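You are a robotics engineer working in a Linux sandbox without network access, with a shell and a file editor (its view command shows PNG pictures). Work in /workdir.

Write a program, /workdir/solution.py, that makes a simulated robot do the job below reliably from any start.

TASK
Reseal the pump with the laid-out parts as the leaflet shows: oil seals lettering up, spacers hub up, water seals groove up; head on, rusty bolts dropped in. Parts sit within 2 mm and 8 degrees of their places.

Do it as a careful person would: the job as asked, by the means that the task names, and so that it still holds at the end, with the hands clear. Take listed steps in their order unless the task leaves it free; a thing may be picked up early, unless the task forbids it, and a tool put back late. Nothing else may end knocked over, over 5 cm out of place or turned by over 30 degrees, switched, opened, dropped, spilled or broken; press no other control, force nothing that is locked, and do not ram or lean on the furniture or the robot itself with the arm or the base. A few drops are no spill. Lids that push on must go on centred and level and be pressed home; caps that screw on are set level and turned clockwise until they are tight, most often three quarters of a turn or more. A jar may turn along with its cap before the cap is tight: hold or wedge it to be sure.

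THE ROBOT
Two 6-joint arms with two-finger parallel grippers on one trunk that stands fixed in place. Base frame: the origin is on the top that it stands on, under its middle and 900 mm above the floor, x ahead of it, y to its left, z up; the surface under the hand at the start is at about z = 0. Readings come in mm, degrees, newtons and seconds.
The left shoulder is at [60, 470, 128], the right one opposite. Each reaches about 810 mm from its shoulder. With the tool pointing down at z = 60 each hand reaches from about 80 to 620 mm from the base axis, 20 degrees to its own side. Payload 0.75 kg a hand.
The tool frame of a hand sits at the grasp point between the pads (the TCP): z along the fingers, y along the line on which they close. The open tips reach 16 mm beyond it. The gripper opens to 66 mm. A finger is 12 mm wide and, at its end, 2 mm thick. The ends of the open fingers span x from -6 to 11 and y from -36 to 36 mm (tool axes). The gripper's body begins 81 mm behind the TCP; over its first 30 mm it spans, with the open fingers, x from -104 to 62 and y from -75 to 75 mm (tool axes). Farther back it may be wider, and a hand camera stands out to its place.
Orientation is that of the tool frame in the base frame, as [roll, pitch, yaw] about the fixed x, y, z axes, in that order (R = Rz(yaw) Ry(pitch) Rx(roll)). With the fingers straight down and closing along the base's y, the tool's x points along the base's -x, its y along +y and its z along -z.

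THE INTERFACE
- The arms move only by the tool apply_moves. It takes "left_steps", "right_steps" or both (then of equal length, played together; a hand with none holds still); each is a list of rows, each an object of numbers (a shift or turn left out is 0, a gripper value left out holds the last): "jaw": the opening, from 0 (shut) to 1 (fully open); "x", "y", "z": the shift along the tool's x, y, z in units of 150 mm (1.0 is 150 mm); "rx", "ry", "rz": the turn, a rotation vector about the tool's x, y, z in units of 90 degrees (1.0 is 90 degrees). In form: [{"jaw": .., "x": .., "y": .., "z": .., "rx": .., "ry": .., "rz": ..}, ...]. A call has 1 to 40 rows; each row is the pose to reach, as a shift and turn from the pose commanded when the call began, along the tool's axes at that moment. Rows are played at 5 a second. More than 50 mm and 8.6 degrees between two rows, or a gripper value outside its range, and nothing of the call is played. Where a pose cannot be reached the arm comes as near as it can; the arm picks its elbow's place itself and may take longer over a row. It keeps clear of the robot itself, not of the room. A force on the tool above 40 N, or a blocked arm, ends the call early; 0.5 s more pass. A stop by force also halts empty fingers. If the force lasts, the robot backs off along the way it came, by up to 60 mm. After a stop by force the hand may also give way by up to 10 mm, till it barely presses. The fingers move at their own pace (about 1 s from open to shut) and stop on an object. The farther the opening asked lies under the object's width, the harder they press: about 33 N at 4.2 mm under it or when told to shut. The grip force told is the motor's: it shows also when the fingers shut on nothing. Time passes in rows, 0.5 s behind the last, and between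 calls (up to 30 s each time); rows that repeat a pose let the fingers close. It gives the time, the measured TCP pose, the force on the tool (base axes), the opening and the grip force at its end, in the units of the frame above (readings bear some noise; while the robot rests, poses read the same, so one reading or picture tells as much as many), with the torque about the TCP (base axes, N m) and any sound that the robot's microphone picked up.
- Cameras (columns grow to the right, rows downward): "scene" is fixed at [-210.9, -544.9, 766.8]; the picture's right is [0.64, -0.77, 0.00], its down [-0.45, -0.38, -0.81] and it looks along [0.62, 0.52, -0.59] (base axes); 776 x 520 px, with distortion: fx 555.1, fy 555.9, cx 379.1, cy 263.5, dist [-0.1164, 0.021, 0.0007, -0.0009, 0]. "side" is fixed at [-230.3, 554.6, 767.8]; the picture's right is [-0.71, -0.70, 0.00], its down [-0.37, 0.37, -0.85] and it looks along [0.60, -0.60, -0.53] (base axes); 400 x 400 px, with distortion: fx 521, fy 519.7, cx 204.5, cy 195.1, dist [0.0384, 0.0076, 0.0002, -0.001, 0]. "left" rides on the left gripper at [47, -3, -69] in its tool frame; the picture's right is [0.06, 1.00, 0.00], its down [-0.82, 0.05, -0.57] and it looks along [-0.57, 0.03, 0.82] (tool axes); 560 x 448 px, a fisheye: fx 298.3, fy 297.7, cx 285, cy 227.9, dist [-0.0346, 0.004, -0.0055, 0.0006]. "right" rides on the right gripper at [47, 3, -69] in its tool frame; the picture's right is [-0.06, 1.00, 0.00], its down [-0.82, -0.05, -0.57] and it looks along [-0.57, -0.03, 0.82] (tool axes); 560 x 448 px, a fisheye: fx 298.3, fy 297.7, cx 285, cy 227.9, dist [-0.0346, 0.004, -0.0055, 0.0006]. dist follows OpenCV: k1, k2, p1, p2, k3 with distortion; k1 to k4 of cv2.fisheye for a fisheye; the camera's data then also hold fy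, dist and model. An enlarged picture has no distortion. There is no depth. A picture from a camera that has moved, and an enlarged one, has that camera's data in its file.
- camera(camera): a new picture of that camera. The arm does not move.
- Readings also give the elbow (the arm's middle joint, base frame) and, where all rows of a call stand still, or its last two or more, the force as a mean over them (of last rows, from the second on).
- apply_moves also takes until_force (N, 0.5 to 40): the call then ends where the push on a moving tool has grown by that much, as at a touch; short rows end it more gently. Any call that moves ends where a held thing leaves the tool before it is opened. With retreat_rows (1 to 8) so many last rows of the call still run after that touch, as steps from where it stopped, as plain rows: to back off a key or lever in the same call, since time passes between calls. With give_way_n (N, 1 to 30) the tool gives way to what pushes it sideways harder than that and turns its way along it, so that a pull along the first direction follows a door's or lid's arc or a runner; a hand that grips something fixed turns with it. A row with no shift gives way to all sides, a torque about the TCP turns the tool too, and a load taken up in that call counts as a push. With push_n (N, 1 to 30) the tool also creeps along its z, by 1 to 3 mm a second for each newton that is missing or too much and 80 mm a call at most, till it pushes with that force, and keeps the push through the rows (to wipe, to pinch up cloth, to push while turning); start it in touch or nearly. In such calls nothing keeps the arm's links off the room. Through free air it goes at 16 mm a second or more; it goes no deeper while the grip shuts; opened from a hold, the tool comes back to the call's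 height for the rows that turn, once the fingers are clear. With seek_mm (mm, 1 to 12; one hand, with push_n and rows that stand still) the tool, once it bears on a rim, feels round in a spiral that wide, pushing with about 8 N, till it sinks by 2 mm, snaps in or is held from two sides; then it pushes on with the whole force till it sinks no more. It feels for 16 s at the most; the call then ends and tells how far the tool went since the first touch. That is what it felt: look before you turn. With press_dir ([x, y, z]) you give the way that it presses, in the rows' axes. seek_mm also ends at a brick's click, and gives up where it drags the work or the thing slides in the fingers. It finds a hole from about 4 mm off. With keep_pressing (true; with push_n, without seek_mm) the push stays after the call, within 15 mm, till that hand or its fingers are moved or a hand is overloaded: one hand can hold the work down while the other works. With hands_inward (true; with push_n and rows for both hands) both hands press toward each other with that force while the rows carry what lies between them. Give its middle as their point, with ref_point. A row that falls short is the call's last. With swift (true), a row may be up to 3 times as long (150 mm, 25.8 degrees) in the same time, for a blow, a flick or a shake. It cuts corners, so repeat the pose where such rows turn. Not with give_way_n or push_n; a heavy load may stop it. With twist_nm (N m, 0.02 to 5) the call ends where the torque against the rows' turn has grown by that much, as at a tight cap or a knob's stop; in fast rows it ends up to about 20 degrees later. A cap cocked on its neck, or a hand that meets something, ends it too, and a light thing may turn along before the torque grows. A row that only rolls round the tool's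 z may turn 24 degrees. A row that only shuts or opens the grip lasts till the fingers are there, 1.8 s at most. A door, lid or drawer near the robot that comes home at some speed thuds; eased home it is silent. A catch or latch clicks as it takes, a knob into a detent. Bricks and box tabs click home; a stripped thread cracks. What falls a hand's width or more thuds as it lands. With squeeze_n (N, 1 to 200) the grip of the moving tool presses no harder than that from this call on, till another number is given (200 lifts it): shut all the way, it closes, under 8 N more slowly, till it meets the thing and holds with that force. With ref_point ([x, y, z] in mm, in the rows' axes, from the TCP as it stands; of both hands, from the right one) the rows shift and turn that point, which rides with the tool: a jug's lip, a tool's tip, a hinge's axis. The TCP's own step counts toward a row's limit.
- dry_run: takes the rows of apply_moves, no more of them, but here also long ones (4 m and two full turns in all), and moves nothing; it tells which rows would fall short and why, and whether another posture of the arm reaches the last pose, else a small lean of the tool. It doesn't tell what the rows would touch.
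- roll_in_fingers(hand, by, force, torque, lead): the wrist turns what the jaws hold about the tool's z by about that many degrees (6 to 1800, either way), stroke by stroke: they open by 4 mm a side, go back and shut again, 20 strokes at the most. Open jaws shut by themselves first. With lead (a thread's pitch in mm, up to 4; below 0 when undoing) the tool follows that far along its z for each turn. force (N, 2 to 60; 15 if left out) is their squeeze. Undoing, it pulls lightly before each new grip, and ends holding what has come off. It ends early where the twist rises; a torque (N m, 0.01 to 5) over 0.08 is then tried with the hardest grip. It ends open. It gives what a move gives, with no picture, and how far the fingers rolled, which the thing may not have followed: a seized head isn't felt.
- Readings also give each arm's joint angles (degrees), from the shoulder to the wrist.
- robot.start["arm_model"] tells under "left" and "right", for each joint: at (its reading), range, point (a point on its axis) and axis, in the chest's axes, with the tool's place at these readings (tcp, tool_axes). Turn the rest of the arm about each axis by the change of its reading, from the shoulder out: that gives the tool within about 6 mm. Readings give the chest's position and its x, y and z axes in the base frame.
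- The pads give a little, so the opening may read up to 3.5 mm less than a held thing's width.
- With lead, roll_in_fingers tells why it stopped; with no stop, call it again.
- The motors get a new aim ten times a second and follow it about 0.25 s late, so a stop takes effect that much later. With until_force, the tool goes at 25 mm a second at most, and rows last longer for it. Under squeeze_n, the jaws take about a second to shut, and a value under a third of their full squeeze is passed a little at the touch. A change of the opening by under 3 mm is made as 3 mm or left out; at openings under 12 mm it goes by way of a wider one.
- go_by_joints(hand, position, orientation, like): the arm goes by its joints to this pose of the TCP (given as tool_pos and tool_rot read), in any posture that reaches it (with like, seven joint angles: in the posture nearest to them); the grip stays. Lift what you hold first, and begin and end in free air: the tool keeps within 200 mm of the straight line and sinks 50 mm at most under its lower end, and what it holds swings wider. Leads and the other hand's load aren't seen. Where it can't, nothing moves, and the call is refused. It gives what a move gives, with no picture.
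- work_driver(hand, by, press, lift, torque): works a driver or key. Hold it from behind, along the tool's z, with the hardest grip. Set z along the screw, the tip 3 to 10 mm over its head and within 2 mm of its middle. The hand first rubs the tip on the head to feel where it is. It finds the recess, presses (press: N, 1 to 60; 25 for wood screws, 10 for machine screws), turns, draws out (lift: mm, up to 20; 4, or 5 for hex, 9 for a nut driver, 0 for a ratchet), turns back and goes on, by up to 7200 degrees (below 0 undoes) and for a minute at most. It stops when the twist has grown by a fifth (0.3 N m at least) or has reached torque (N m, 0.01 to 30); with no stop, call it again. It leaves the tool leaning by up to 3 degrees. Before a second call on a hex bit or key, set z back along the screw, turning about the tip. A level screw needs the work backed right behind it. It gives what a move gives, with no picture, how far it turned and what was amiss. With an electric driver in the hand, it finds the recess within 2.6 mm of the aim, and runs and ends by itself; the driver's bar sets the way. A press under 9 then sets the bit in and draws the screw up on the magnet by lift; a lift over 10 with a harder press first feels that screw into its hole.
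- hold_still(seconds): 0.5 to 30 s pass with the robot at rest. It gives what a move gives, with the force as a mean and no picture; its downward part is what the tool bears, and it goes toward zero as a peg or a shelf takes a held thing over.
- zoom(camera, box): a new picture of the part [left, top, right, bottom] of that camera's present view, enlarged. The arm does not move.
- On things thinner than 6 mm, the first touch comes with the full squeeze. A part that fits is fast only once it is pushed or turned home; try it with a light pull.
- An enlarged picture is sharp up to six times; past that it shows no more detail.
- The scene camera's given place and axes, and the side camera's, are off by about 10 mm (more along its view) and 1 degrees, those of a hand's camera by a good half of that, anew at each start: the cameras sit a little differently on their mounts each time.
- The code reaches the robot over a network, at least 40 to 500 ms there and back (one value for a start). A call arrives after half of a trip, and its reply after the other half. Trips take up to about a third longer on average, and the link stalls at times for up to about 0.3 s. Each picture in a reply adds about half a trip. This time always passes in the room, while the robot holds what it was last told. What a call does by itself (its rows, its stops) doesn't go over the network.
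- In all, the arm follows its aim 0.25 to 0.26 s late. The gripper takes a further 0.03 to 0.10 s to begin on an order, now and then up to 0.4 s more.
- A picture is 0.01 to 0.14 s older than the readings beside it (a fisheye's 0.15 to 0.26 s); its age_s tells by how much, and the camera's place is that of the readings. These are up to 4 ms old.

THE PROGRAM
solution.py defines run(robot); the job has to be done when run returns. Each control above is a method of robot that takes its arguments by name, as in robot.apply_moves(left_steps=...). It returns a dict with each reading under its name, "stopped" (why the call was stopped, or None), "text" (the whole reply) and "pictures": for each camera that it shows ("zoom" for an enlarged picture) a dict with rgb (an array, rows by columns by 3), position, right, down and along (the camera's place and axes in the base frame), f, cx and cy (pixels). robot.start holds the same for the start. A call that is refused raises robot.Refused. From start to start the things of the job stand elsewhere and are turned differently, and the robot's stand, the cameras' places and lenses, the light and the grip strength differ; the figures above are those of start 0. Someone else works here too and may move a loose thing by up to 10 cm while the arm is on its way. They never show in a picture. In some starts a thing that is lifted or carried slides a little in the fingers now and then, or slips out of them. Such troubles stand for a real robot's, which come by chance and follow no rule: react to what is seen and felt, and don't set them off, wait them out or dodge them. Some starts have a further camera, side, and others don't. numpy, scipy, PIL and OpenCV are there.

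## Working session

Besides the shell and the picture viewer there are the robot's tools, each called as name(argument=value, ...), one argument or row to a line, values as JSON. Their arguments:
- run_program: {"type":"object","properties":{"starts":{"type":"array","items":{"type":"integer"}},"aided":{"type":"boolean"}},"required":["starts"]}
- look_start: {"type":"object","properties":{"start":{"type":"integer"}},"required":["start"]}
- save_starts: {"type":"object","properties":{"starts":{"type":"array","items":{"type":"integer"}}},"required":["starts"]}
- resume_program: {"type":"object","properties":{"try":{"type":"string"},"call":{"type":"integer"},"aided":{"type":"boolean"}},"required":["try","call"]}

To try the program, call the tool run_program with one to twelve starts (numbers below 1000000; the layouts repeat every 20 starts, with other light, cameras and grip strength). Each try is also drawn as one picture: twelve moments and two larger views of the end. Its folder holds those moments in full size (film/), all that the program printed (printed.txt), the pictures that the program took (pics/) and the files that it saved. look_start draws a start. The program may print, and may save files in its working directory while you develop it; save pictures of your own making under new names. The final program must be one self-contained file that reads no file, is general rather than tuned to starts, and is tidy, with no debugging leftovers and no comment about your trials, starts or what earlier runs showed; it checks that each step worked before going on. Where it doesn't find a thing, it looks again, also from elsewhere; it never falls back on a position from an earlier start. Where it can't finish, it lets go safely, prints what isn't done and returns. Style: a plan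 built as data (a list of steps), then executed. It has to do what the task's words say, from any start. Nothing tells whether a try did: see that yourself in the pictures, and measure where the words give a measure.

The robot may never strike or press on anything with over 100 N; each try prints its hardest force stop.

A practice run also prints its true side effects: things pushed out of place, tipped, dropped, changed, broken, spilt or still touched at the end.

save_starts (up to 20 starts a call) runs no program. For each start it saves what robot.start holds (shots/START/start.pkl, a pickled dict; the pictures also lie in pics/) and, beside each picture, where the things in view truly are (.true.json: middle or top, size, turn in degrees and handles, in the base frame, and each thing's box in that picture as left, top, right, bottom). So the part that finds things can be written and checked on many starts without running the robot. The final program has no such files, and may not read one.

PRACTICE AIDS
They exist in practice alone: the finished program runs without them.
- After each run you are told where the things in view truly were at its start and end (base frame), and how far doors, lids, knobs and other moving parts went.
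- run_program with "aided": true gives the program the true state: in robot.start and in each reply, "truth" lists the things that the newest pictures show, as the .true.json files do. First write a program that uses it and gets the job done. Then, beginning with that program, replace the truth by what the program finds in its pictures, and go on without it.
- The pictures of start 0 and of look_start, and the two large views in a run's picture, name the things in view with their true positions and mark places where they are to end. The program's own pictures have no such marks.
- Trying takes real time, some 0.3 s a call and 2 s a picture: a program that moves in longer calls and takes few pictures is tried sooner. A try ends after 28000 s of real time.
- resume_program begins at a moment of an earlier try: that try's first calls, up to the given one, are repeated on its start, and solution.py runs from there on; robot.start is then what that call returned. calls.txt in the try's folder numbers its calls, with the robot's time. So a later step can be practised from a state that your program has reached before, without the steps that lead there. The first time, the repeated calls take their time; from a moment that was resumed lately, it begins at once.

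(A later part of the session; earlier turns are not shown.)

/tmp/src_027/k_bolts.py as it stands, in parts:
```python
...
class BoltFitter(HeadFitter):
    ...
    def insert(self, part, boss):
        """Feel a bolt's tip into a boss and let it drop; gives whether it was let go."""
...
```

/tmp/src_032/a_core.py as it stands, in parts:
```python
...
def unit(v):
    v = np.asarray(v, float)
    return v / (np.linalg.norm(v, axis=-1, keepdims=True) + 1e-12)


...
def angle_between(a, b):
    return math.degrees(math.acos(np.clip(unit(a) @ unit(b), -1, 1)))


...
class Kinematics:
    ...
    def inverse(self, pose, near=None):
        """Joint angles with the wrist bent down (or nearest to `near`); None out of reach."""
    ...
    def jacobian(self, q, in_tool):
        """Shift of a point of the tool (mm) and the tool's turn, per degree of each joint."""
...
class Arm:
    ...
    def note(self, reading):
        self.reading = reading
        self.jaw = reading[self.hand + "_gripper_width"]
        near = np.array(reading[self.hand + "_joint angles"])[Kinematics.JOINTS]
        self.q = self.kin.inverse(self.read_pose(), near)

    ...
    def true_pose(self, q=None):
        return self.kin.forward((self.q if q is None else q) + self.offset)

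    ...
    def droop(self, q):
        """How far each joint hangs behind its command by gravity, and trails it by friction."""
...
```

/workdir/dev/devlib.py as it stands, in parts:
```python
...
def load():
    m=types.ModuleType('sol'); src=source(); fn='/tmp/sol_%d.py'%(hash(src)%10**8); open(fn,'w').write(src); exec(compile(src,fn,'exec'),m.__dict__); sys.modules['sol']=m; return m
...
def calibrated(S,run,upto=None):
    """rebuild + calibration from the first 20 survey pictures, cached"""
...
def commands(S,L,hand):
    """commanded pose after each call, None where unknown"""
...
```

```bash
cd /workdir; cat /tmp/j.py; python /tmp/j.py 032_start56 64-70 2>&1 | head -20; for r in runs/02[79]_start* runs/03[012]_start*; do grep -A1 -E "\] hop " $r/out.txt 2>/dev/null | grep -E "hop|took" | paste - - | sed "s#^#$(basename $r) #" | sed -E 's/\[[0-9]+\] //g; s/ +/ /g; s/took head (left|right)//' | cut -c1-150; done
```

```text
import sys; sys.path.insert(0,'/workdir/dev')
from devlib import *
S=load(); run=sys.argv[1]
L,arms,P=calibrated(S,run); a=arms['left']; C=commands(S,L,'left')
for rng in sys.argv[2:]:
  i,j=map(int,rng.split('-'))
  for n in range(i,j+1):
    name,k,r=L[n]
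    if 'left_tool_pos' not in r: continue
    a.note(r); T=a.true_pose(); qc=a.kin.inverse(C[n],a.q) if C[n] is not None else a.q*np.nan
    print(n,name[:5],len(k.get('left_steps',[])),'q',a.q,'cmd-q-sag',qc-a.q-a.droop(a.q)[0],'tip',T(S.TIP),r['left_ft_force'])
  print()
64 apply 0 q [ 13.89 -27.61 114.33   0.57  90.7   -1.6 ] cmd-q-sag [-0.17 -0.13 -0.34 -0.03  0.47 -0.02] tip [265.34 421.95 222.16] [4.4, -1.3, -0.1]
65 apply 0 q [ 13.9  -27.63 114.35   0.57  90.7   -1.49] cmd-q-sag [-0.18 -0.11 -0.35 -0.03  0.46 -0.13] tip [265.24 421.95 222.16] [3.0, -0.8, 1.1]
66 apply 0 q [ 13.87 -27.64 114.35   0.57  90.7   -1.52] cmd-q-sag [-0.16 -0.1  -0.36 -0.03  0.46 -0.11] tip [265.24 422.04 222.16] [2.8, -1.2, 0.7]
67 apply 0 q [ 13.88 -27.66 114.36   0.57  90.71  -1.51] cmd-q-sag [-0.16 -0.08 -0.37 -0.03  0.45 -0.11] tip [265.14 422.04 222.16] [3.4, -0.1, 0.5]
68 apply 0 q [ 13.88 -27.66 114.36   0.57  90.71  -1.51] cmd-q-sag [-0.16 -0.08 -0.37 -0.03  0.45 -0.11] tip [265.14 422.04 222.16] [3.6, -0.5, 0.8]
69 apply 0 q [ 13.88 -27.66 114.36   0.57  90.71  -1.51] cmd-q-sag [-0.16 -0.08 -0.37 -0.03  0.45 -0.11] tip [265.14 422.04 222.16] [2.2, -0.5, 0.0]
70 apply 0 q [ 13.85 -27.64 114.37   0.57  90.68  -1.54] cmd-q-sag [-0.13 -0.1  -0.38 -0.03  0.48 -0.08] tip [265.23 422.14 222.06] [2.3, -1.4, 0.6]

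027_start20 hop right 38 44 -50 [ 45.3 52.97 43.5 -14.29 60.81 54.55]	 27.00 [-0.14 0.18 -0.26]
027_start22 hop left 26 -32 140 [ 50.32 48.98 60.13 -31.86 29.27 41.2 ]	 25.50 [-1.48 0.98 0.94]
027_start23 hop left 38 -24 70 [ 59.88 49.63 58.32 -49.85 71.69 111.54]	 26.90 [-0.17 0.85 -1.07]
027_start24 hop left 26 -24 110 [ 55.64 41.04 70.69 -42.29 50.84 80.28]	 25.20 [ 0.52 0.25 -0.12]
027_start25 hop right 26 44 -50 [ 46.77 51.89 45.67 -19.51 62.92 59.29]	 30.50 [ 5.13 -2.3 7.28]
027_start25 hop right 26 44 -50 [ 45.95 49.3 50.87 -17.34 57.53 51.27]	 26.60 [-0.36 -0.29 -1.43]
027_start26 hop left 38 -28 -100 [ 33.67 47.65 66.32 60.51 38.96 -95.55]	 26.30 [-2.26 -0.31 -0.37]
027_start27 hop left 38 -36 -80 [ 28. 50.23 60.96 59.27 56.86 -106.18]	 27.40 [-0.65 0.15 -1.68]
027_start33 hop left 38 -44 -90 [ 30.03 55.08 39.42 25.41 75.31 -82.27]	 27.40 [ 0.58 -1.07 1.08]
027_start33 hop left 26 0 140 [80.23 21.01 97.96 -4.43 43.44 13.44]	 25.40 [-0.5 -0.27 0.18]
027_start36 hop right 26 44 -90 [ 43.57 56.33 36.87 -13.98 64.54 55. ]	 26.70 [-1.94 1.04 -2.4 ]
029_start28 hop left 26 -32 120 [ 47.78 35.99 77.07 -36.04 50.81 65.43]	 25.50 [-0.81 0.6 1.22]
029_start29 hop left 26 -36 100 [ 48.17 52.59 49.03 -36.33 61. 76.11]	 27.00 [-0.67 -0.38 -1.24]
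029_start30 hop right 26 40 -110 [ 44.34 47.26 52.13 -14.51 67.21 47.68]	 25.30 [ 0.09 1.34 -0.52]
029_start31 hop right 26 20 -50 [ 35.88 51.4 59. 54.38 37.66 -91.74]	 29.60 [5.35 1.62 1.07]
029_start31 hop left 38 -44 -70 [ 28.57 45.58 57.97 28.57 71.64 -105.43]	 26.50 [-0.05 0.19 -1.01]
029_start32 hop left 38 -44 -120 [ 29.96 33. 80.03 19.29 49.13 -52.09]	 25.20 [1.7 0.06 0.56]
029_start34 hop left 26 -44 120 [ 37.94 33.73 78.77 -25.74 50.48 55.66]	 26.90 [1.95 0.35 3.43]
029_start37 hop left 38 -40 -130 [ 29.94 39.2 77.78 51.79 31.26 -69.08]	 25.60 [1.36 0.77 0.63]
029_start38 hop left 26 -40 120 [ 41.38 35.62 80.93 -41.96 37.1 67.65]	 25.40 [-1.25 0.6 0.07]
029_start39 hop left 26 -36 120 [ 44.06 43.63 63.26 -27.71 51.62 53.29]	 25.20 [2.85 0.33 0.97]
029_start53 hop left 38 -44 -90 [ 29.89 55.09 39.57 25.48 75.24 -82.5 ]	 26.70 [-1.67 1.63 -3.54]
029_start53 hop left 26 0 140 [79.72 20.73 98.43 -4.11 43.26 12.69]	 25.40 [-0.6 -0.56 -0.34]
029_start56 hop right 26 44 -40 [ 48.87 58.85 36.6 -34.04 66.48 80.84]	 29.90 [ 4.24 -2.44 2.58]
030_start30 hop right 38 40 -110 [ 44.41 47.12 52.47 -14.6 66.96 47.84]	 25.30 [0.51 0.79 0.08]
030_start34 hop left 26 -44 120 [ 37.95 33.67 78.87 -25.83 50.47 55.72]	 25.40 [-0.65 0.08 -0.07]
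030_start35 hop left 26 -28 100 [ 56.01 49.02 63.87 -62.3 46. 86.61]	 25.50 [ 1.06 0.89 -0.96]
030_start38 hop left 26 -44 120 [ 39.76 37.32 74.66 -29.05 43.32 55.09]	 25.40 [ 1.76 -0.51 1.56]
030_start41 hop right 38 -4 40 [ 48.13 55.59 50.09 -12.72 20.62 15.29]	 25.60 [0.26 0.9 0.93]
030_start41 hop left 52 -48 -90 [ 27.46 44.86 64.35 36.55 68.79 -93.86]	 26.40 [1.4 0.24 0.56]
030_start42 hop left 26 -32 140 [ 50.35 49.03 59.94 -31.91 29.5 41.08]	 26.90 [ 0.91 0.87 -0.02]
030_start43 hop left 26 -28 80 [ 55.69 46.61 57.76 -34.59 68.08 100.44]	 26.00 [ 3.52 0.29 -1.74]
030_start44 hop left 26 -24 110 [ 55.61 41.09 70.68 -42.23 50.77 80.59]	 25.50 [ 5.61 -0.51 0.43]
030_start45 hop right 26 44 -40 [ 46.73 51.7 46.17 -19.61 62.73 60.04]	 27.10 [1.67 0.43 0.47]
030_start46 hop left 38 -28 -100 [ 33.66 47.59 66.56 60.66 38.88 -95.52]	 25.90 [-2.42 -1.55 -0.75]
030_start47 hop left 38 -36 -80 [ 27.93 50.76 60.18 59.04 57.39 -105.93]	 28.30 [ 0.81 -0.81 0.71]
031_start41 hop right 38 -4 40 [ 48.18 55.4 50.43 -12.9 20.54 15.46]	 25.50 [-0.65 0.68 0.44]
031_start41 hop left 52 -40 -70 [ 25.59 43.11 71.47 46.96 63.07 -109.8 ]	 28.90 [ 2.28 -1.11 0.82]
031_start46 hop left 38 -28 -100 [ 33.65 47.7 66.27 60.5 39. -95.28]	 27.80 [ 1.99 -2.09 0.88]
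031_start48 hop left 26 -32 120 [ 47.84 36.07 77.01 -36.24 50.81 65.22]	 25.50 [-0.4 0.94 -0.8 ]
031_start49 hop left 26 -36 100 [ 48.12 52.58 49.02 -36.25 60.82 76.55]	 27.30 [-1.44 1.7 0.93]
031_start50 hop right 38 40 -110 [ 44.38 47.38 51.91 -14.48 67.24 48.34]	 25.50 [-0.56 0.47 -1.81]
031_start51 hop right 26 20 -50 [ 35.87 51.54 58.82 54.13 37.78 -90.54]	 27.20 [ 0.94 1.38 -0.59]
031_start51 hop left 38 -36 70 [ 47.86 45.5 58.05 -28.92 71.92 97.69]	 26.80 [-0.34 1.01 -0.83]
031_start52 hop left 38 -44 -120 [ 29.97 32.99 80.11 19.2 49.1 -51.54]	 25.20 [1.22 0.53 1.41]
031_start54 hop left 26 -44 120 [ 37.9 33.82 78.52 -25.68 50.61 55.16]	 25.40 [-0.84 0.78 1.17]
031_start54 hop left 26 -44 120 [ 38.04 35.32 75.91 -25.34 51.62 54.39]	 25.40 [1.16 0.4 0.39]
031_start54 hop left 26 -40 120 [ 39.9 34.66 79.65 -35.18 45.82 63.47]	 25.40 [-1.04 0.15 -1.01]
031_start54 hop left 26 -40 120 [ 40.08 36.93 75.5 -34.49 47.77 62.76]	 25.40 [-2.07 0.46 -0.33]
031_start55 hop left 26 -28 100 [ 56.06 49.06 63.43 -61.72 46.85 86.54]	 25.50 [ 0.75 0.27 -0.02]
031_start57 hop left 38 -40 -130 [ 29.97 39.32 77.61 51.74 31.29 -69.06]	 25.50 [ 1.53 0.44 -0.79]
031_start58 hop left 38 -40 120 [ 41.4 35.54 81.12 -42.15 36.95 67.69]	 25.50 [0.65 0.62 0.23]
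031_start59 hop left 26 -36 120 [ 44.09 43.55 63.3 -27.8 51.58 52.78]	 25.40 [ 1.12 0.76 -0. ]
032_start23 hop left 26 -32 80 [ 53.12 43.38 61.76 -27.09 62.22 89.71]	 26.70 [ 1.01 -0.01 -1.2 ]
032_start28 hop left 26 -32 120 [ 47.7 35.91 77.27 -36.15 50.71 65.62]	 25.50 [-0.01 -0.09 -0.43]
032_start34 hop left 26 -44 140 [ 36.53 32.5 83.55 -24.18 35.15 37.06]	 25.40 [-0.74 0.06 0.05]
032_start35 hop left 26 -28 100 [ 55.95 48.59 64.46 -62.1 45.85 86.41]	 26.20 [1.62 0.06 0.67]
032_start41 hop right 26 36 -130 [ 49.89 56.5 48.67 -26.93 23.72 22.97]	 31.00 [3.69 3.3 1.93]
032_start42 hop left 26 -32 130 [ 51.99 50.12 62.13 -54.46 24.72 55.18]	 29.40 [ 3.22 -0.73 1. ]
032_start49 hop left 26 -36 100 [ 48.13 52.63 48.89 -36.28 60.9 76.53]	 26.60 [-2.35 1.35 -0.27]
032_start50 hop right 38 40 -110 [ 44.39 47.21 52.31 -14.54 66.98 48.38]	 25.50 [3.05 0.02 0.91]
032_start56 hop right 26 44 -50 [ 46.23 55.97 39.62 -24.33 62.93 68.95]	 25.20 [7.5 2.21 0.86]
032_start58 hop left 26 -40 120 [ 41.39 35.59 81.01 -42.05 37.01 67.55]	 25.50 [-1.83 0.51 0.71]
```

```bash
cd /workdir; cat > /tmp/j2.py <<'E'
import sys; sys.path.insert(0,'/workdir/dev')
from devlib import *
S=load(); run=sys.argv[1]; h=sys.argv[2]
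L,arms,P=calibrated(S,run); a=arms[h]; C=commands(S,L,h)
for rng in sys.argv[3:]:
  i,j=map(int,rng.split('-'))
  for n in range(i,j+1):
    name,k,r=L[n]
    if 'left_tool_pos' not in r: continue
    a.note(r); T=a.true_pose(); qc=a.kin.inverse(C[n],a.q) if C[n] is not None else a.q*np.nan
    print(n,name[:5],len(k.get(h+'_steps',[])),'q',a.q,'lead',qc-a.q-a.droop(a.q)[0],'tip',T(S.TIP),r[h+'_ft_force'],a.jaw,'lean %.0f'%S.angle_between(T.rot[:,2],-S.UP))
  J=a.kin.jacobian(a.q,S.TIP)[:3]; print(J, np.linalg.svd(S.unit(J[:,[1,3,4]].T))[1])
E
python /tmp/j2.py 032_start56 right 64-70;  python /tmp/j2.py 032_start41 right 65-71; python /tmp/j2.py 030_start44 left 406-412; python /tmp/j2.py 029_start31 right $(grep -m1 "\] hop" runs/029_start31/out.txt | sed -E 's/\[([0-9]+)\].*/\1/' | awk '{print $1+1"-"$1+8}')
```

```text
64 apply 17 q [ 46.16  53.11  39.84 -23.71  62.72  68.91] lead [ 0.2   1.02 -0.6  -0.74  0.37  0.14] tip [569.54 -29.45  67.55] [-16.2, -18.0, -1.8] 43.9 lean 36
65 apply 5 q [ 46.28  55.5   39.26 -24.02  63.18  69.28] lead [ 0.09  0.72 -0.02 -0.44 -0.09 -0.22] tip [567.86 -31.15  43.43] [-15.9, -19.0, -0.7] 43.9 lean 34
66 apply 4 q [ 46.32  55.62  39.03 -24.43  63.36  69.04] lead [ 0.05  0.6   0.21  0.1  -0.27  0.02] tip [568.63 -31.71  43.89] [-11.2, -12.7, -0.5] 43.9 lean 34
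67 apply 4 q [ 46.39  56.47  39.71 -24.16  62.9   69.42] lead [-0.01  0.76 -0.47 -0.17  0.18 -0.36] tip [565.75 -32.    29.74] [-15.9, -17.2, -0.8] 43.9 lean 33
68 apply 2 q [ 46.38  56.48  39.59 -24.06  63.02  69.52] lead [ 0.   -0.01  0.12 -0.1  -0.12 -0.1 ] tip [565.64 -31.91  30.13] [4.0, 4.0, 0.2] 43.9 lean 33
69 apply 2 q [ 46.82  56.4   39.49 -24.37  63.37  69.15] lead [-0.44  0.07  0.22  0.21 -0.46  0.27] tip [562.7  -29.3   31.77] [7.3, 10.1, 3.0] 25.2 lean 33
70 apply 9 q [ 46.39  56.48  35.02 -23.03  67.02  67.01] lead [-0.   -0.55 -2.49 -0.72  0.78 -0.47] tip [566.64 -30.26  54.09] [-12.4, -14.5, -12.6] 21.8 lean 33
[[ -7.46  -0.94  -2.34  -2.35  -2.     0.02]
 [  8.92  -0.99  -2.45   2.19  -2.93   0.04]
 [  0.   -11.55  -6.61  -1.31  -1.25   0.01]] [1.26 1.   0.65]
65 apply 0 q [ 13.38 -27.35 114.04   2.25  92.67  -4.02] lead [-0.26 -0.23  0.16  0.08  0.33 -0.06] tip [ 266.37 -420.25  224.36] [3.9, 2.0, 1.1] 65.9 lean 0
66 apply 23 q [ 50.08  54.29  48.81 -26.83  23.36  22.82] lead [-0.05  0.67  0.24 -0.22  0.2   0.25] tip [568.95  74.83  67.88] [-1.2, -0.4, 3.9] 44.1 lean 57
67 apply 5 q [ 49.93  55.94  48.59 -27.31  23.68  23.47] lead [-0.18  0.88 -0.3   0.25  0.2  -0.4 ] tip [569.98  71.33  47.73] [-8.1, -9.7, 3.3] 44.1 lean 55
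68 apply 4 q [ 49.89  56.49  48.5  -27.45  23.6   23.44] lead [-0.14  1.04 -0.21  0.39  0.28 -0.37] tip [570.26  70.69  41.66] [1.4, 1.8, 4.4] 44.1 lean 55
69 apply 2 q [ 49.88  56.85  48.69 -26.64  23.84  22.66] lead [-0.13  0.8  -0.4  -0.42  0.04  0.42] tip [568.53  69.57  34.25] [-13.8, -18.0, 2.7] 44.1 lean 54
70 apply 2 q [ 49.91  56.89  48.63 -27.09  23.87  23.23] lead [-0.03 -0.04  0.06  0.45 -0.03 -0.57] tip [568.88  69.56  34.5 ] [3.9, 3.7, -0.5] 44.1 lean 54
71 apply 2 q [ 50.09  56.89  48.6  -26.81  23.72  24.34] lead [-0.21 -0.04  0.09  0.17  0.12 -1.68] tip [566.89  71.91  34.89] [0.3, 2.3, -0.5] 31.0 lean 54
[[ -9.49  -1.07  -2.35  -1.19  -0.3   -0.03]
 [  8.81  -1.28  -2.81   0.76  -2.77   0.04]
 [  0.   -12.93  -7.98  -0.65  -2.54   0.  ]] [1.36 1.01 0.36]
406 apply 32 q [ 54.57  36.29  66.48 -33.46  57.16  24.51] lead [-0.08  0.56  0.44  0.01 -0.22  0.06] tip [486.05  44.67  89.81] [0.1, 0.9, 4.3] 44.5 lean 36
407 apply 13 q [ 55.77  38.31  70.26 -41.88  50.9   80.14] lead [-0.02  0.59  0.8  -0.48 -0.29  0.56] tip [490.19  34.24  63.68] [2.6, -2.7, 5.0] 44.5 lean 42
408 apply 5 q [ 55.69  40.49  70.54 -42.01  50.7   80.48] lead [-0.22  0.71  0.52 -0.36 -0.08  0.21] tip [488.81  37.62  39.42] [-1.5, 1.1, 3.6] 44.5 lean 40
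409 apply 4 q [ 55.68  40.51  70.68 -42.29  50.99  80.42] lead [-0.21  0.69  0.38 -0.02  0.18  0.27] tip [488.93  39.56  38.67] [0.8, -0.9, 2.9] 44.5 lean 40
410 apply 3 q [ 55.7   41.38  71.01 -42.16  50.8   80.63] lead [-0.23  0.58  0.04 -0.15  0.37  0.06] tip [486.91  41.2   27.42] [-5.4, 9.1, 2.4] 44.5 lean 40
411 apply 2 q [ 55.72  41.44  70.87 -41.9   51.03  80.61] lead [-0.02 -0.06  0.14 -0.26 -0.23  0.02] tip [486.36  41.24  27.1 ] [-3.1, 6.0, -2.0] 44.5 lean 39
412 apply 2 q [ 55.94  41.34  70.74 -41.79  51.25  80.59] lead [-0.25  0.04  0.27 -0.37 -0.45  0.04] tip [484.77  39.61  28.7 ] [-4.2, 5.2, 0.5] 25.5 lean 39
[[ -7.56  -0.93  -2.75  -2.25  -0.6   -0.01]
 [ -7.44   1.38   4.07  -0.65   3.68  -0.05]
 [  0.   -10.42  -6.19  -1.79  -0.51  -0.  ]] [1.3  1.   0.55]
348 apply 0 q [ 14.6  -27.67 113.63  -3.72  93.93  -6.46] lead [-0.05  0.2  -0.1  -0.06  0.12 -0.31] tip [ 265.36 -421.29  224.63] [1.7, 0.4, 0.8] 27.7 lean 1
349 apply 30 q [ 35.96  48.99  58.73  53.88  37.84 -91.46] lead [ 0.06  0.66  0.65  0.63 -0.34 -0.38] tip [566.8   12.36  66.55] [1.0, 0.9, 4.8] 43.7 lean 56
350 apply 5 q [ 35.84  50.8   59.1   54.37  37.62 -92.  ] lead [-0.09  0.86  0.28  0.14 -0.11  0.16] tip [565.41   9.73  42.96] [2.4, 1.8, 4.9] 43.7 lean 55
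351 apply 4 q [ 35.85  51.39  59.57  53.98  37.41 -91.58] lead [-0.1   0.88 -0.19  0.53  0.09 -0.26] tip [563.78   7.55  31.97] [-5.6, -3.8, 3.2] 43.7 lean 54
352 apply 2 q [ 35.83  51.51  59.39  53.43  37.58 -91.46] lead [ 0.02 -0.12  0.18  0.55 -0.17 -0.12] tip [563.9    6.96  30.72] [6.5, 5.0, -1.3] 43.7 lean 54
353 apply 2 q [ 35.86  51.49  59.41  53.65  37.71 -90.  ] lead [-0.01 -0.1   0.17  0.33 -0.3  -1.58] tip [563.01   7.63  31.16] [1.5, 1.5, -0.1] 29.6 lean 54
354 apply 9 q [ 35.94  51.26  53.95  48.26  40.42 -83.57] lead [-0.09 -0.32 -1.94  0.45  0.28  0.79] tip [571.66  13.82  62.  ] [-25.5, -17.1, -8.6] 25.4 lean 54
355 apply 2 q [ 35.92  51.28  53.72  48.    40.42 -83.45] lead [ 0.02 -2.14 -1.    1.35 -0.5  -0.13] tip [572.56  13.7   62.9 ] [5.7, 3.0, -13.2] 25.4 lean 54
[[ -8.56  -1.01  -3.01  -0.61  -3.56  -0.05]
 [  8.76  -0.73  -2.18   1.63   0.04   0.01]
 [  0.   -12.12  -7.38   1.73  -1.21  -0.01]] [1.35 1.01 0.41]
```

```bash
cd /workdir; cat dev/sub.py; grep -n "drag(\|close_on_tower\|let_go_of_head\|take_head\|DEEP_GRIP\|TOWER_GRIP\|tower_grasp\|carrying_grasp" dev/src/*.py; cat dev/src/k_bolts.py
```

```text
def sub(f,a,b):
    f='/workdir/dev/src/'+f.replace('.py','')+'.py'; s=open(f).read(); assert s.count(a)==1,(s.count(a),a); open(f,'w').write(s.replace(a,b))
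def redef(f,name,text):
    """replace a def (function or method) by new text"""
    import re
    f='/workdir/dev/src/'+f.replace('.py','')+'.py'; L=open(f).read().split('\n')
    i=[k for k,l in enumerate(L) if re.match(r'\s*def %s\('%name,l)]; assert len(i)==1,(name,i); i=i[0]
    ind=len(L[i])-len(L[i].lstrip()); j=i+1
    while j<len(L) and (not L[j].strip() or len(L[j])-len(L[j].lstrip())>ind): j+=1
    while not L[j-1].strip(): j-=1
    open(f,'w').write('\n'.join(L[:i]+(text.strip('\n').split('\n') if text.strip() else [])+L[j+(not text.strip()):]))
dev/src/a_core.py:499:    def drag(self, point, target, pace=1.5):
dev/src/j_head.py:4:TOWER_GRIP, DEEP_GRIP = 39.0, 32.5  # the levels at which the fingers take a tower
dev/src/j_head.py:11:def tower_grasp(side, lean, askew=0.0, roll=0.0, level=TOWER_GRIP):
dev/src/j_head.py:63:    def carrying_grasp(self, part):
dev/src/j_head.py:67:            grasp = tower_grasp(side, lean, level=DEEP_GRIP)
dev/src/j_head.py:84:            grasp = tower_grasp(side, lean, askew, roll)
dev/src/j_head.py:119:    def close_on_tower(self, part, arm, grasp):
dev/src/j_head.py:130:            self.let_go_of_head(part, arm)
dev/src/j_head.py:133:    def take_head(self, part, arm, grasp):
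dev/src/j_head.py:134:        self.close_on_tower(part, arm, grasp)
dev/src/j_head.py:145:        self.let_go_of_head(part, arm)
dev/src/j_head.py:148:    def let_go_of_head(self, part, arm):
dev/src/j_head.py:160:        self.take_head(part, arm, grasp)
dev/src/j_head.py:187:        self.let_go_of_head(part, arm)
dev/src/j_head.py:242:            arm.drag(point, pump.p + outward @ (2.8, aside, rest - 3.5), 0.5)
dev/src/j_head.py:255:                return self.let_go_of_head(part, self.left)
dev/src/j_head.py:265:            grasp = self.carrying_grasp(part) if known or radial(off.p) < 20 else None
dev/src/j_head.py:267:                self.take_head(part, self.left, grasp)
dev/src/k_bolts.py:80:            arm.drag(tip, at(draw, min(up - 2, -press), 1)(tip))
dev/src/k_bolts.py:128:        self.close_on_tower(self.head, arm, tower_grasp(-90, -5).shifted(30 * end * EY))
# ---------------------------------------------------------------- dropping the bolts in

BOLT_TILT = 18.0
# Places of a bolt's tip at a boss: mm toward its low side, mm up, share of the tilt.
SIGHTED, DIPPED, SUNK = (10, 32, 1), (-1.8, -2.5, 1), (0, -12, 0)
# Where the tip is set down, try after try: mm aside, mm short of the hole's middle, mm pressed.
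BOLT_TRIES = [(0, 1.8, 4.5), (0, 2.4, 5.5), (1.0, 1.8, 4.5), (-1.0, 1.8, 4.5)]
STANDING_BOLT = BOSS_HEIGHT + 16


class BoltFitter(HeadFitter):
    """Drops bolts into the head's bosses."""

    @property
    def head(self):
        return next(part for part in self.parts if part.kind == "head")

    def bolt_over(self, part, boss, way, side, beyond, up, share):
        """The tool's pose that holds a bolt's tip over a boss.

        The bolt leans toward one finger, for it would swivel if it leant any other way.
        """
        low, rot = side * rot_z(way)[:, 1], attitude(way + 180)
        rot = turn(np.cross(UP, low) * share * BOLT_TILT) @ swing(rot @ part.hold.rot[:, 2], UP) @ rot
        return pose_at(boss + beyond * low + up * UP, part.hold(-BOLT_LENGTH * UP), rot)

    def approach(self, part, boss):
        """The hand's heading and the side to which the bolt leans; None if this grip allows none."""
        def nearness(option):
            poses = option[1]
            tilted, deep = (self.head.pose.inv() @ pose for pose in poses[1:])
            gaps = [gap_to_head(tilted(finger_points(10)), STANDING_BOLT).min() - 4,
                    gap_to_head(tilted(part.hold(np.outer((3, -3, -9, -15), UP)))).min() - 9,
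                    gap_to_head(deep(finger_points(14)), STANDING_BOLT).min() - 1]
            clear = min(gaps) > -3.7 and all(clearance.clear(pose(BODY), 5) for pose in poses)
            return 4 * sum(max(0, 1.5 - gap) for gap in gaps) if clear else math.inf

        arm, clearance, options = self.left, Clearance(self.bench, 14), []
        for way, side in product(range(-180, 180, 5), (-1, 1)):
            poses = [self.bolt_over(part, boss, way, side, *step) for step in (SIGHTED, DIPPED, SUNK)]
            options.append((0.5 * sum(arm.strain(arm.joints(pose)) for pose in poses), poses, way, side))
        best = cheapest(options, nearness)
        return best and best[2:]

    def sight_bolt(self, part, index):
        """Measure the held bolt and its boss in one picture; gives the approach, or None for a poor grip."""
        arm, boss = self.left, self.bosses[index]
        approach = self.approach(part, boss)
        if approach is None:
            return None
        self.go(arm, self.bolt_over(part, boss, *approach, *SIGHTED), load=load_points(part))
        self.check_held(part, arm)
        picture = arm.zoom(np.r_[[boss], arm.true_pose()(load_points(part))], 10)
        if self.measure_hold(part, arm, picture) < HELD or not suits_fitting(part):
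            return None
        fit = see_boss(picture, boss, 4.5)
        note("boss", index, fit.pose.p - boss, fit.share, approach, arm.q)
        if fit.share > 0.6:
            boss[:] = fit.pose.p
        return approach

    def hook_in(self, part, index, approach, attempt):
        """Dip the low edge of a bolt's tip into a boss, draw it across and stand it up; gives whether it is in."""
        arm, boss, tip = self.left, self.bosses[index], part.hold(-BOLT_LENGTH * UP)
        aside, back, press = BOLT_TRIES[attempt % len(BOLT_TRIES)]
        at = partial(self.bolt_over, part, boss + aside * rot_z(approach[0])[:, 0], *approach)
        outward = unit((boss - arm.kin.shoulder) * [1, 1, 0])

        def beyond_and_up():
            offset = (arm.true_pose()(tip) - boss) @ rot_z(approach[0])
            note("tip", offset * [1, approach[1], 1])
            return approach[1] * offset[1], offset[2]

        note("try", attempt, aside, back, press)
        arm.move(at(3 - back, 12, 1), at(-back, 8, 1), at(-back, 5, 1), pace=5)
        arm.align(tip, at(-back, 0, 1)(tip) - 0.6 * outward, 0.7, 4)
        arm.lower(tip, boss[2] - press, 1.5, rest=2)
        up = beyond_and_up()[1]
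        for draw in (1, 2.5, 4.5, 7):
            arm.drag(tip, at(draw, min(up - 2, -press), 1)(tip))
            beyond, up = beyond_and_up()
            if beyond > -0.2:
                break
        arm.move(at(draw + 1, -5, 0.5), at(draw + 0.5, -7, 0), pace=1.5, rest=2)
        if beyond_and_up()[1] < -1.5:
            arm.move(at(*SUNK), pace=1.5, rest=2)
            if beyond_and_up()[1] < -6.5 and shank_in_boss(arm.zoom(boss, 16), boss):
                return True
        note("missed")
        arm.move(at(0, 8, 0), at(3, 18, 0.5), pace=5)
        return False

    def bolt_state(self, index):
        """Look at the bolt in a boss from where it was let go."""
        arm, boss, view = self.left, self.bosses[index], self.bolt_views[index]
        if norm(arm.true_pose().p - view.p) > 8:
            self.go(arm, view, 30)
        return see_dropped_bolt(arm.zoom(boss + 12 * UP, 24), boss)

    def drop_bolt(self, part, index):
        arm = self.left
        self.bosses.setdefault(index, self.head.pose(HOLES[index] + BOSS_HEIGHT * UP))
        for attempt in range(4 * len(BOLT_TRIES)):
            if part.hold is None:
                self.fetch(part)
            approach = self.sight_bolt(part, index)
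            if approach and self.hook_in(part, index, approach, attempt):
                break
            if approach is None or (attempt + 1) % len(BOLT_TRIES) == 0:
                self.check_held(part, arm)
                self.put_down(part, arm)
        else:
            raise Failed("the bolt does not go into its hole")
        arm.grip(14)
        part.hold, part.pose = None, Pose(self.bosses[index], LEVEL)
        above = arm.true_pose().shifted(14 * UP)
        arm.move(above, above.shifted(-42 * rot_z(approach[0])[:, 0]), pace=8)
        arm.grip(30)
        self.bolt_views[index] = arm.true_pose()
        state = self.bolt_state(index)
        note("RESULT bolt", index, state)
        if state == "empty":
            raise Lost("the bolt is not in its hole")

    def work_head_about(self, end, attempt):
        """Twist the head to and fro by an outer tower, drawing it every way in turn, each time a little harder."""
        arm, phase = self.left, np.linspace(0, 2 * math.pi, 81)[1:]
        self.close_on_tower(self.head, arm, tower_grasp(-90, -5).shifted(30 * end * EY))
        start, way = arm.true_pose(), phase / 2 + attempt
        out = rot_z(heading(start.p - arm.kin.shoulder)) * min(1 + 0.3 * attempt, 2.2)
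        petals = np.sin(2.5 * phase)[:, None] * np.c_[4 * np.cos(way), 11 * np.sin(way), 0 * way]
        arm.move(*[pose_at(start(TIP) + out @ petal, TIP, rot_z(twist) @ start.rot)
                   for petal, twist in zip(petals, 2 * np.sin(10 * phase))], rest=2)
        arm.relax()
        self.head.hold = None
        arm.grip(38)
        arm.rise(30)

    def settle_bolts(self):
        """Bolts stand on the pump's top where the head sits a little off; work it about till all have dropped."""
        standing = sorted(self.bolt_views)
        for attempt in range(16):
            note("settle", attempt, standing)
            while standing and self.bolt_state(standing[-1]) == "down":
                standing.pop()
            if not standing:
                return
            end = np.sign(HOLES[standing[-1], 1])
            self.work_head_about(end if end and attempt % 3 < 2 else (-1) ** attempt, attempt)
        raise Failed("not all bolts drop into the pump")
```

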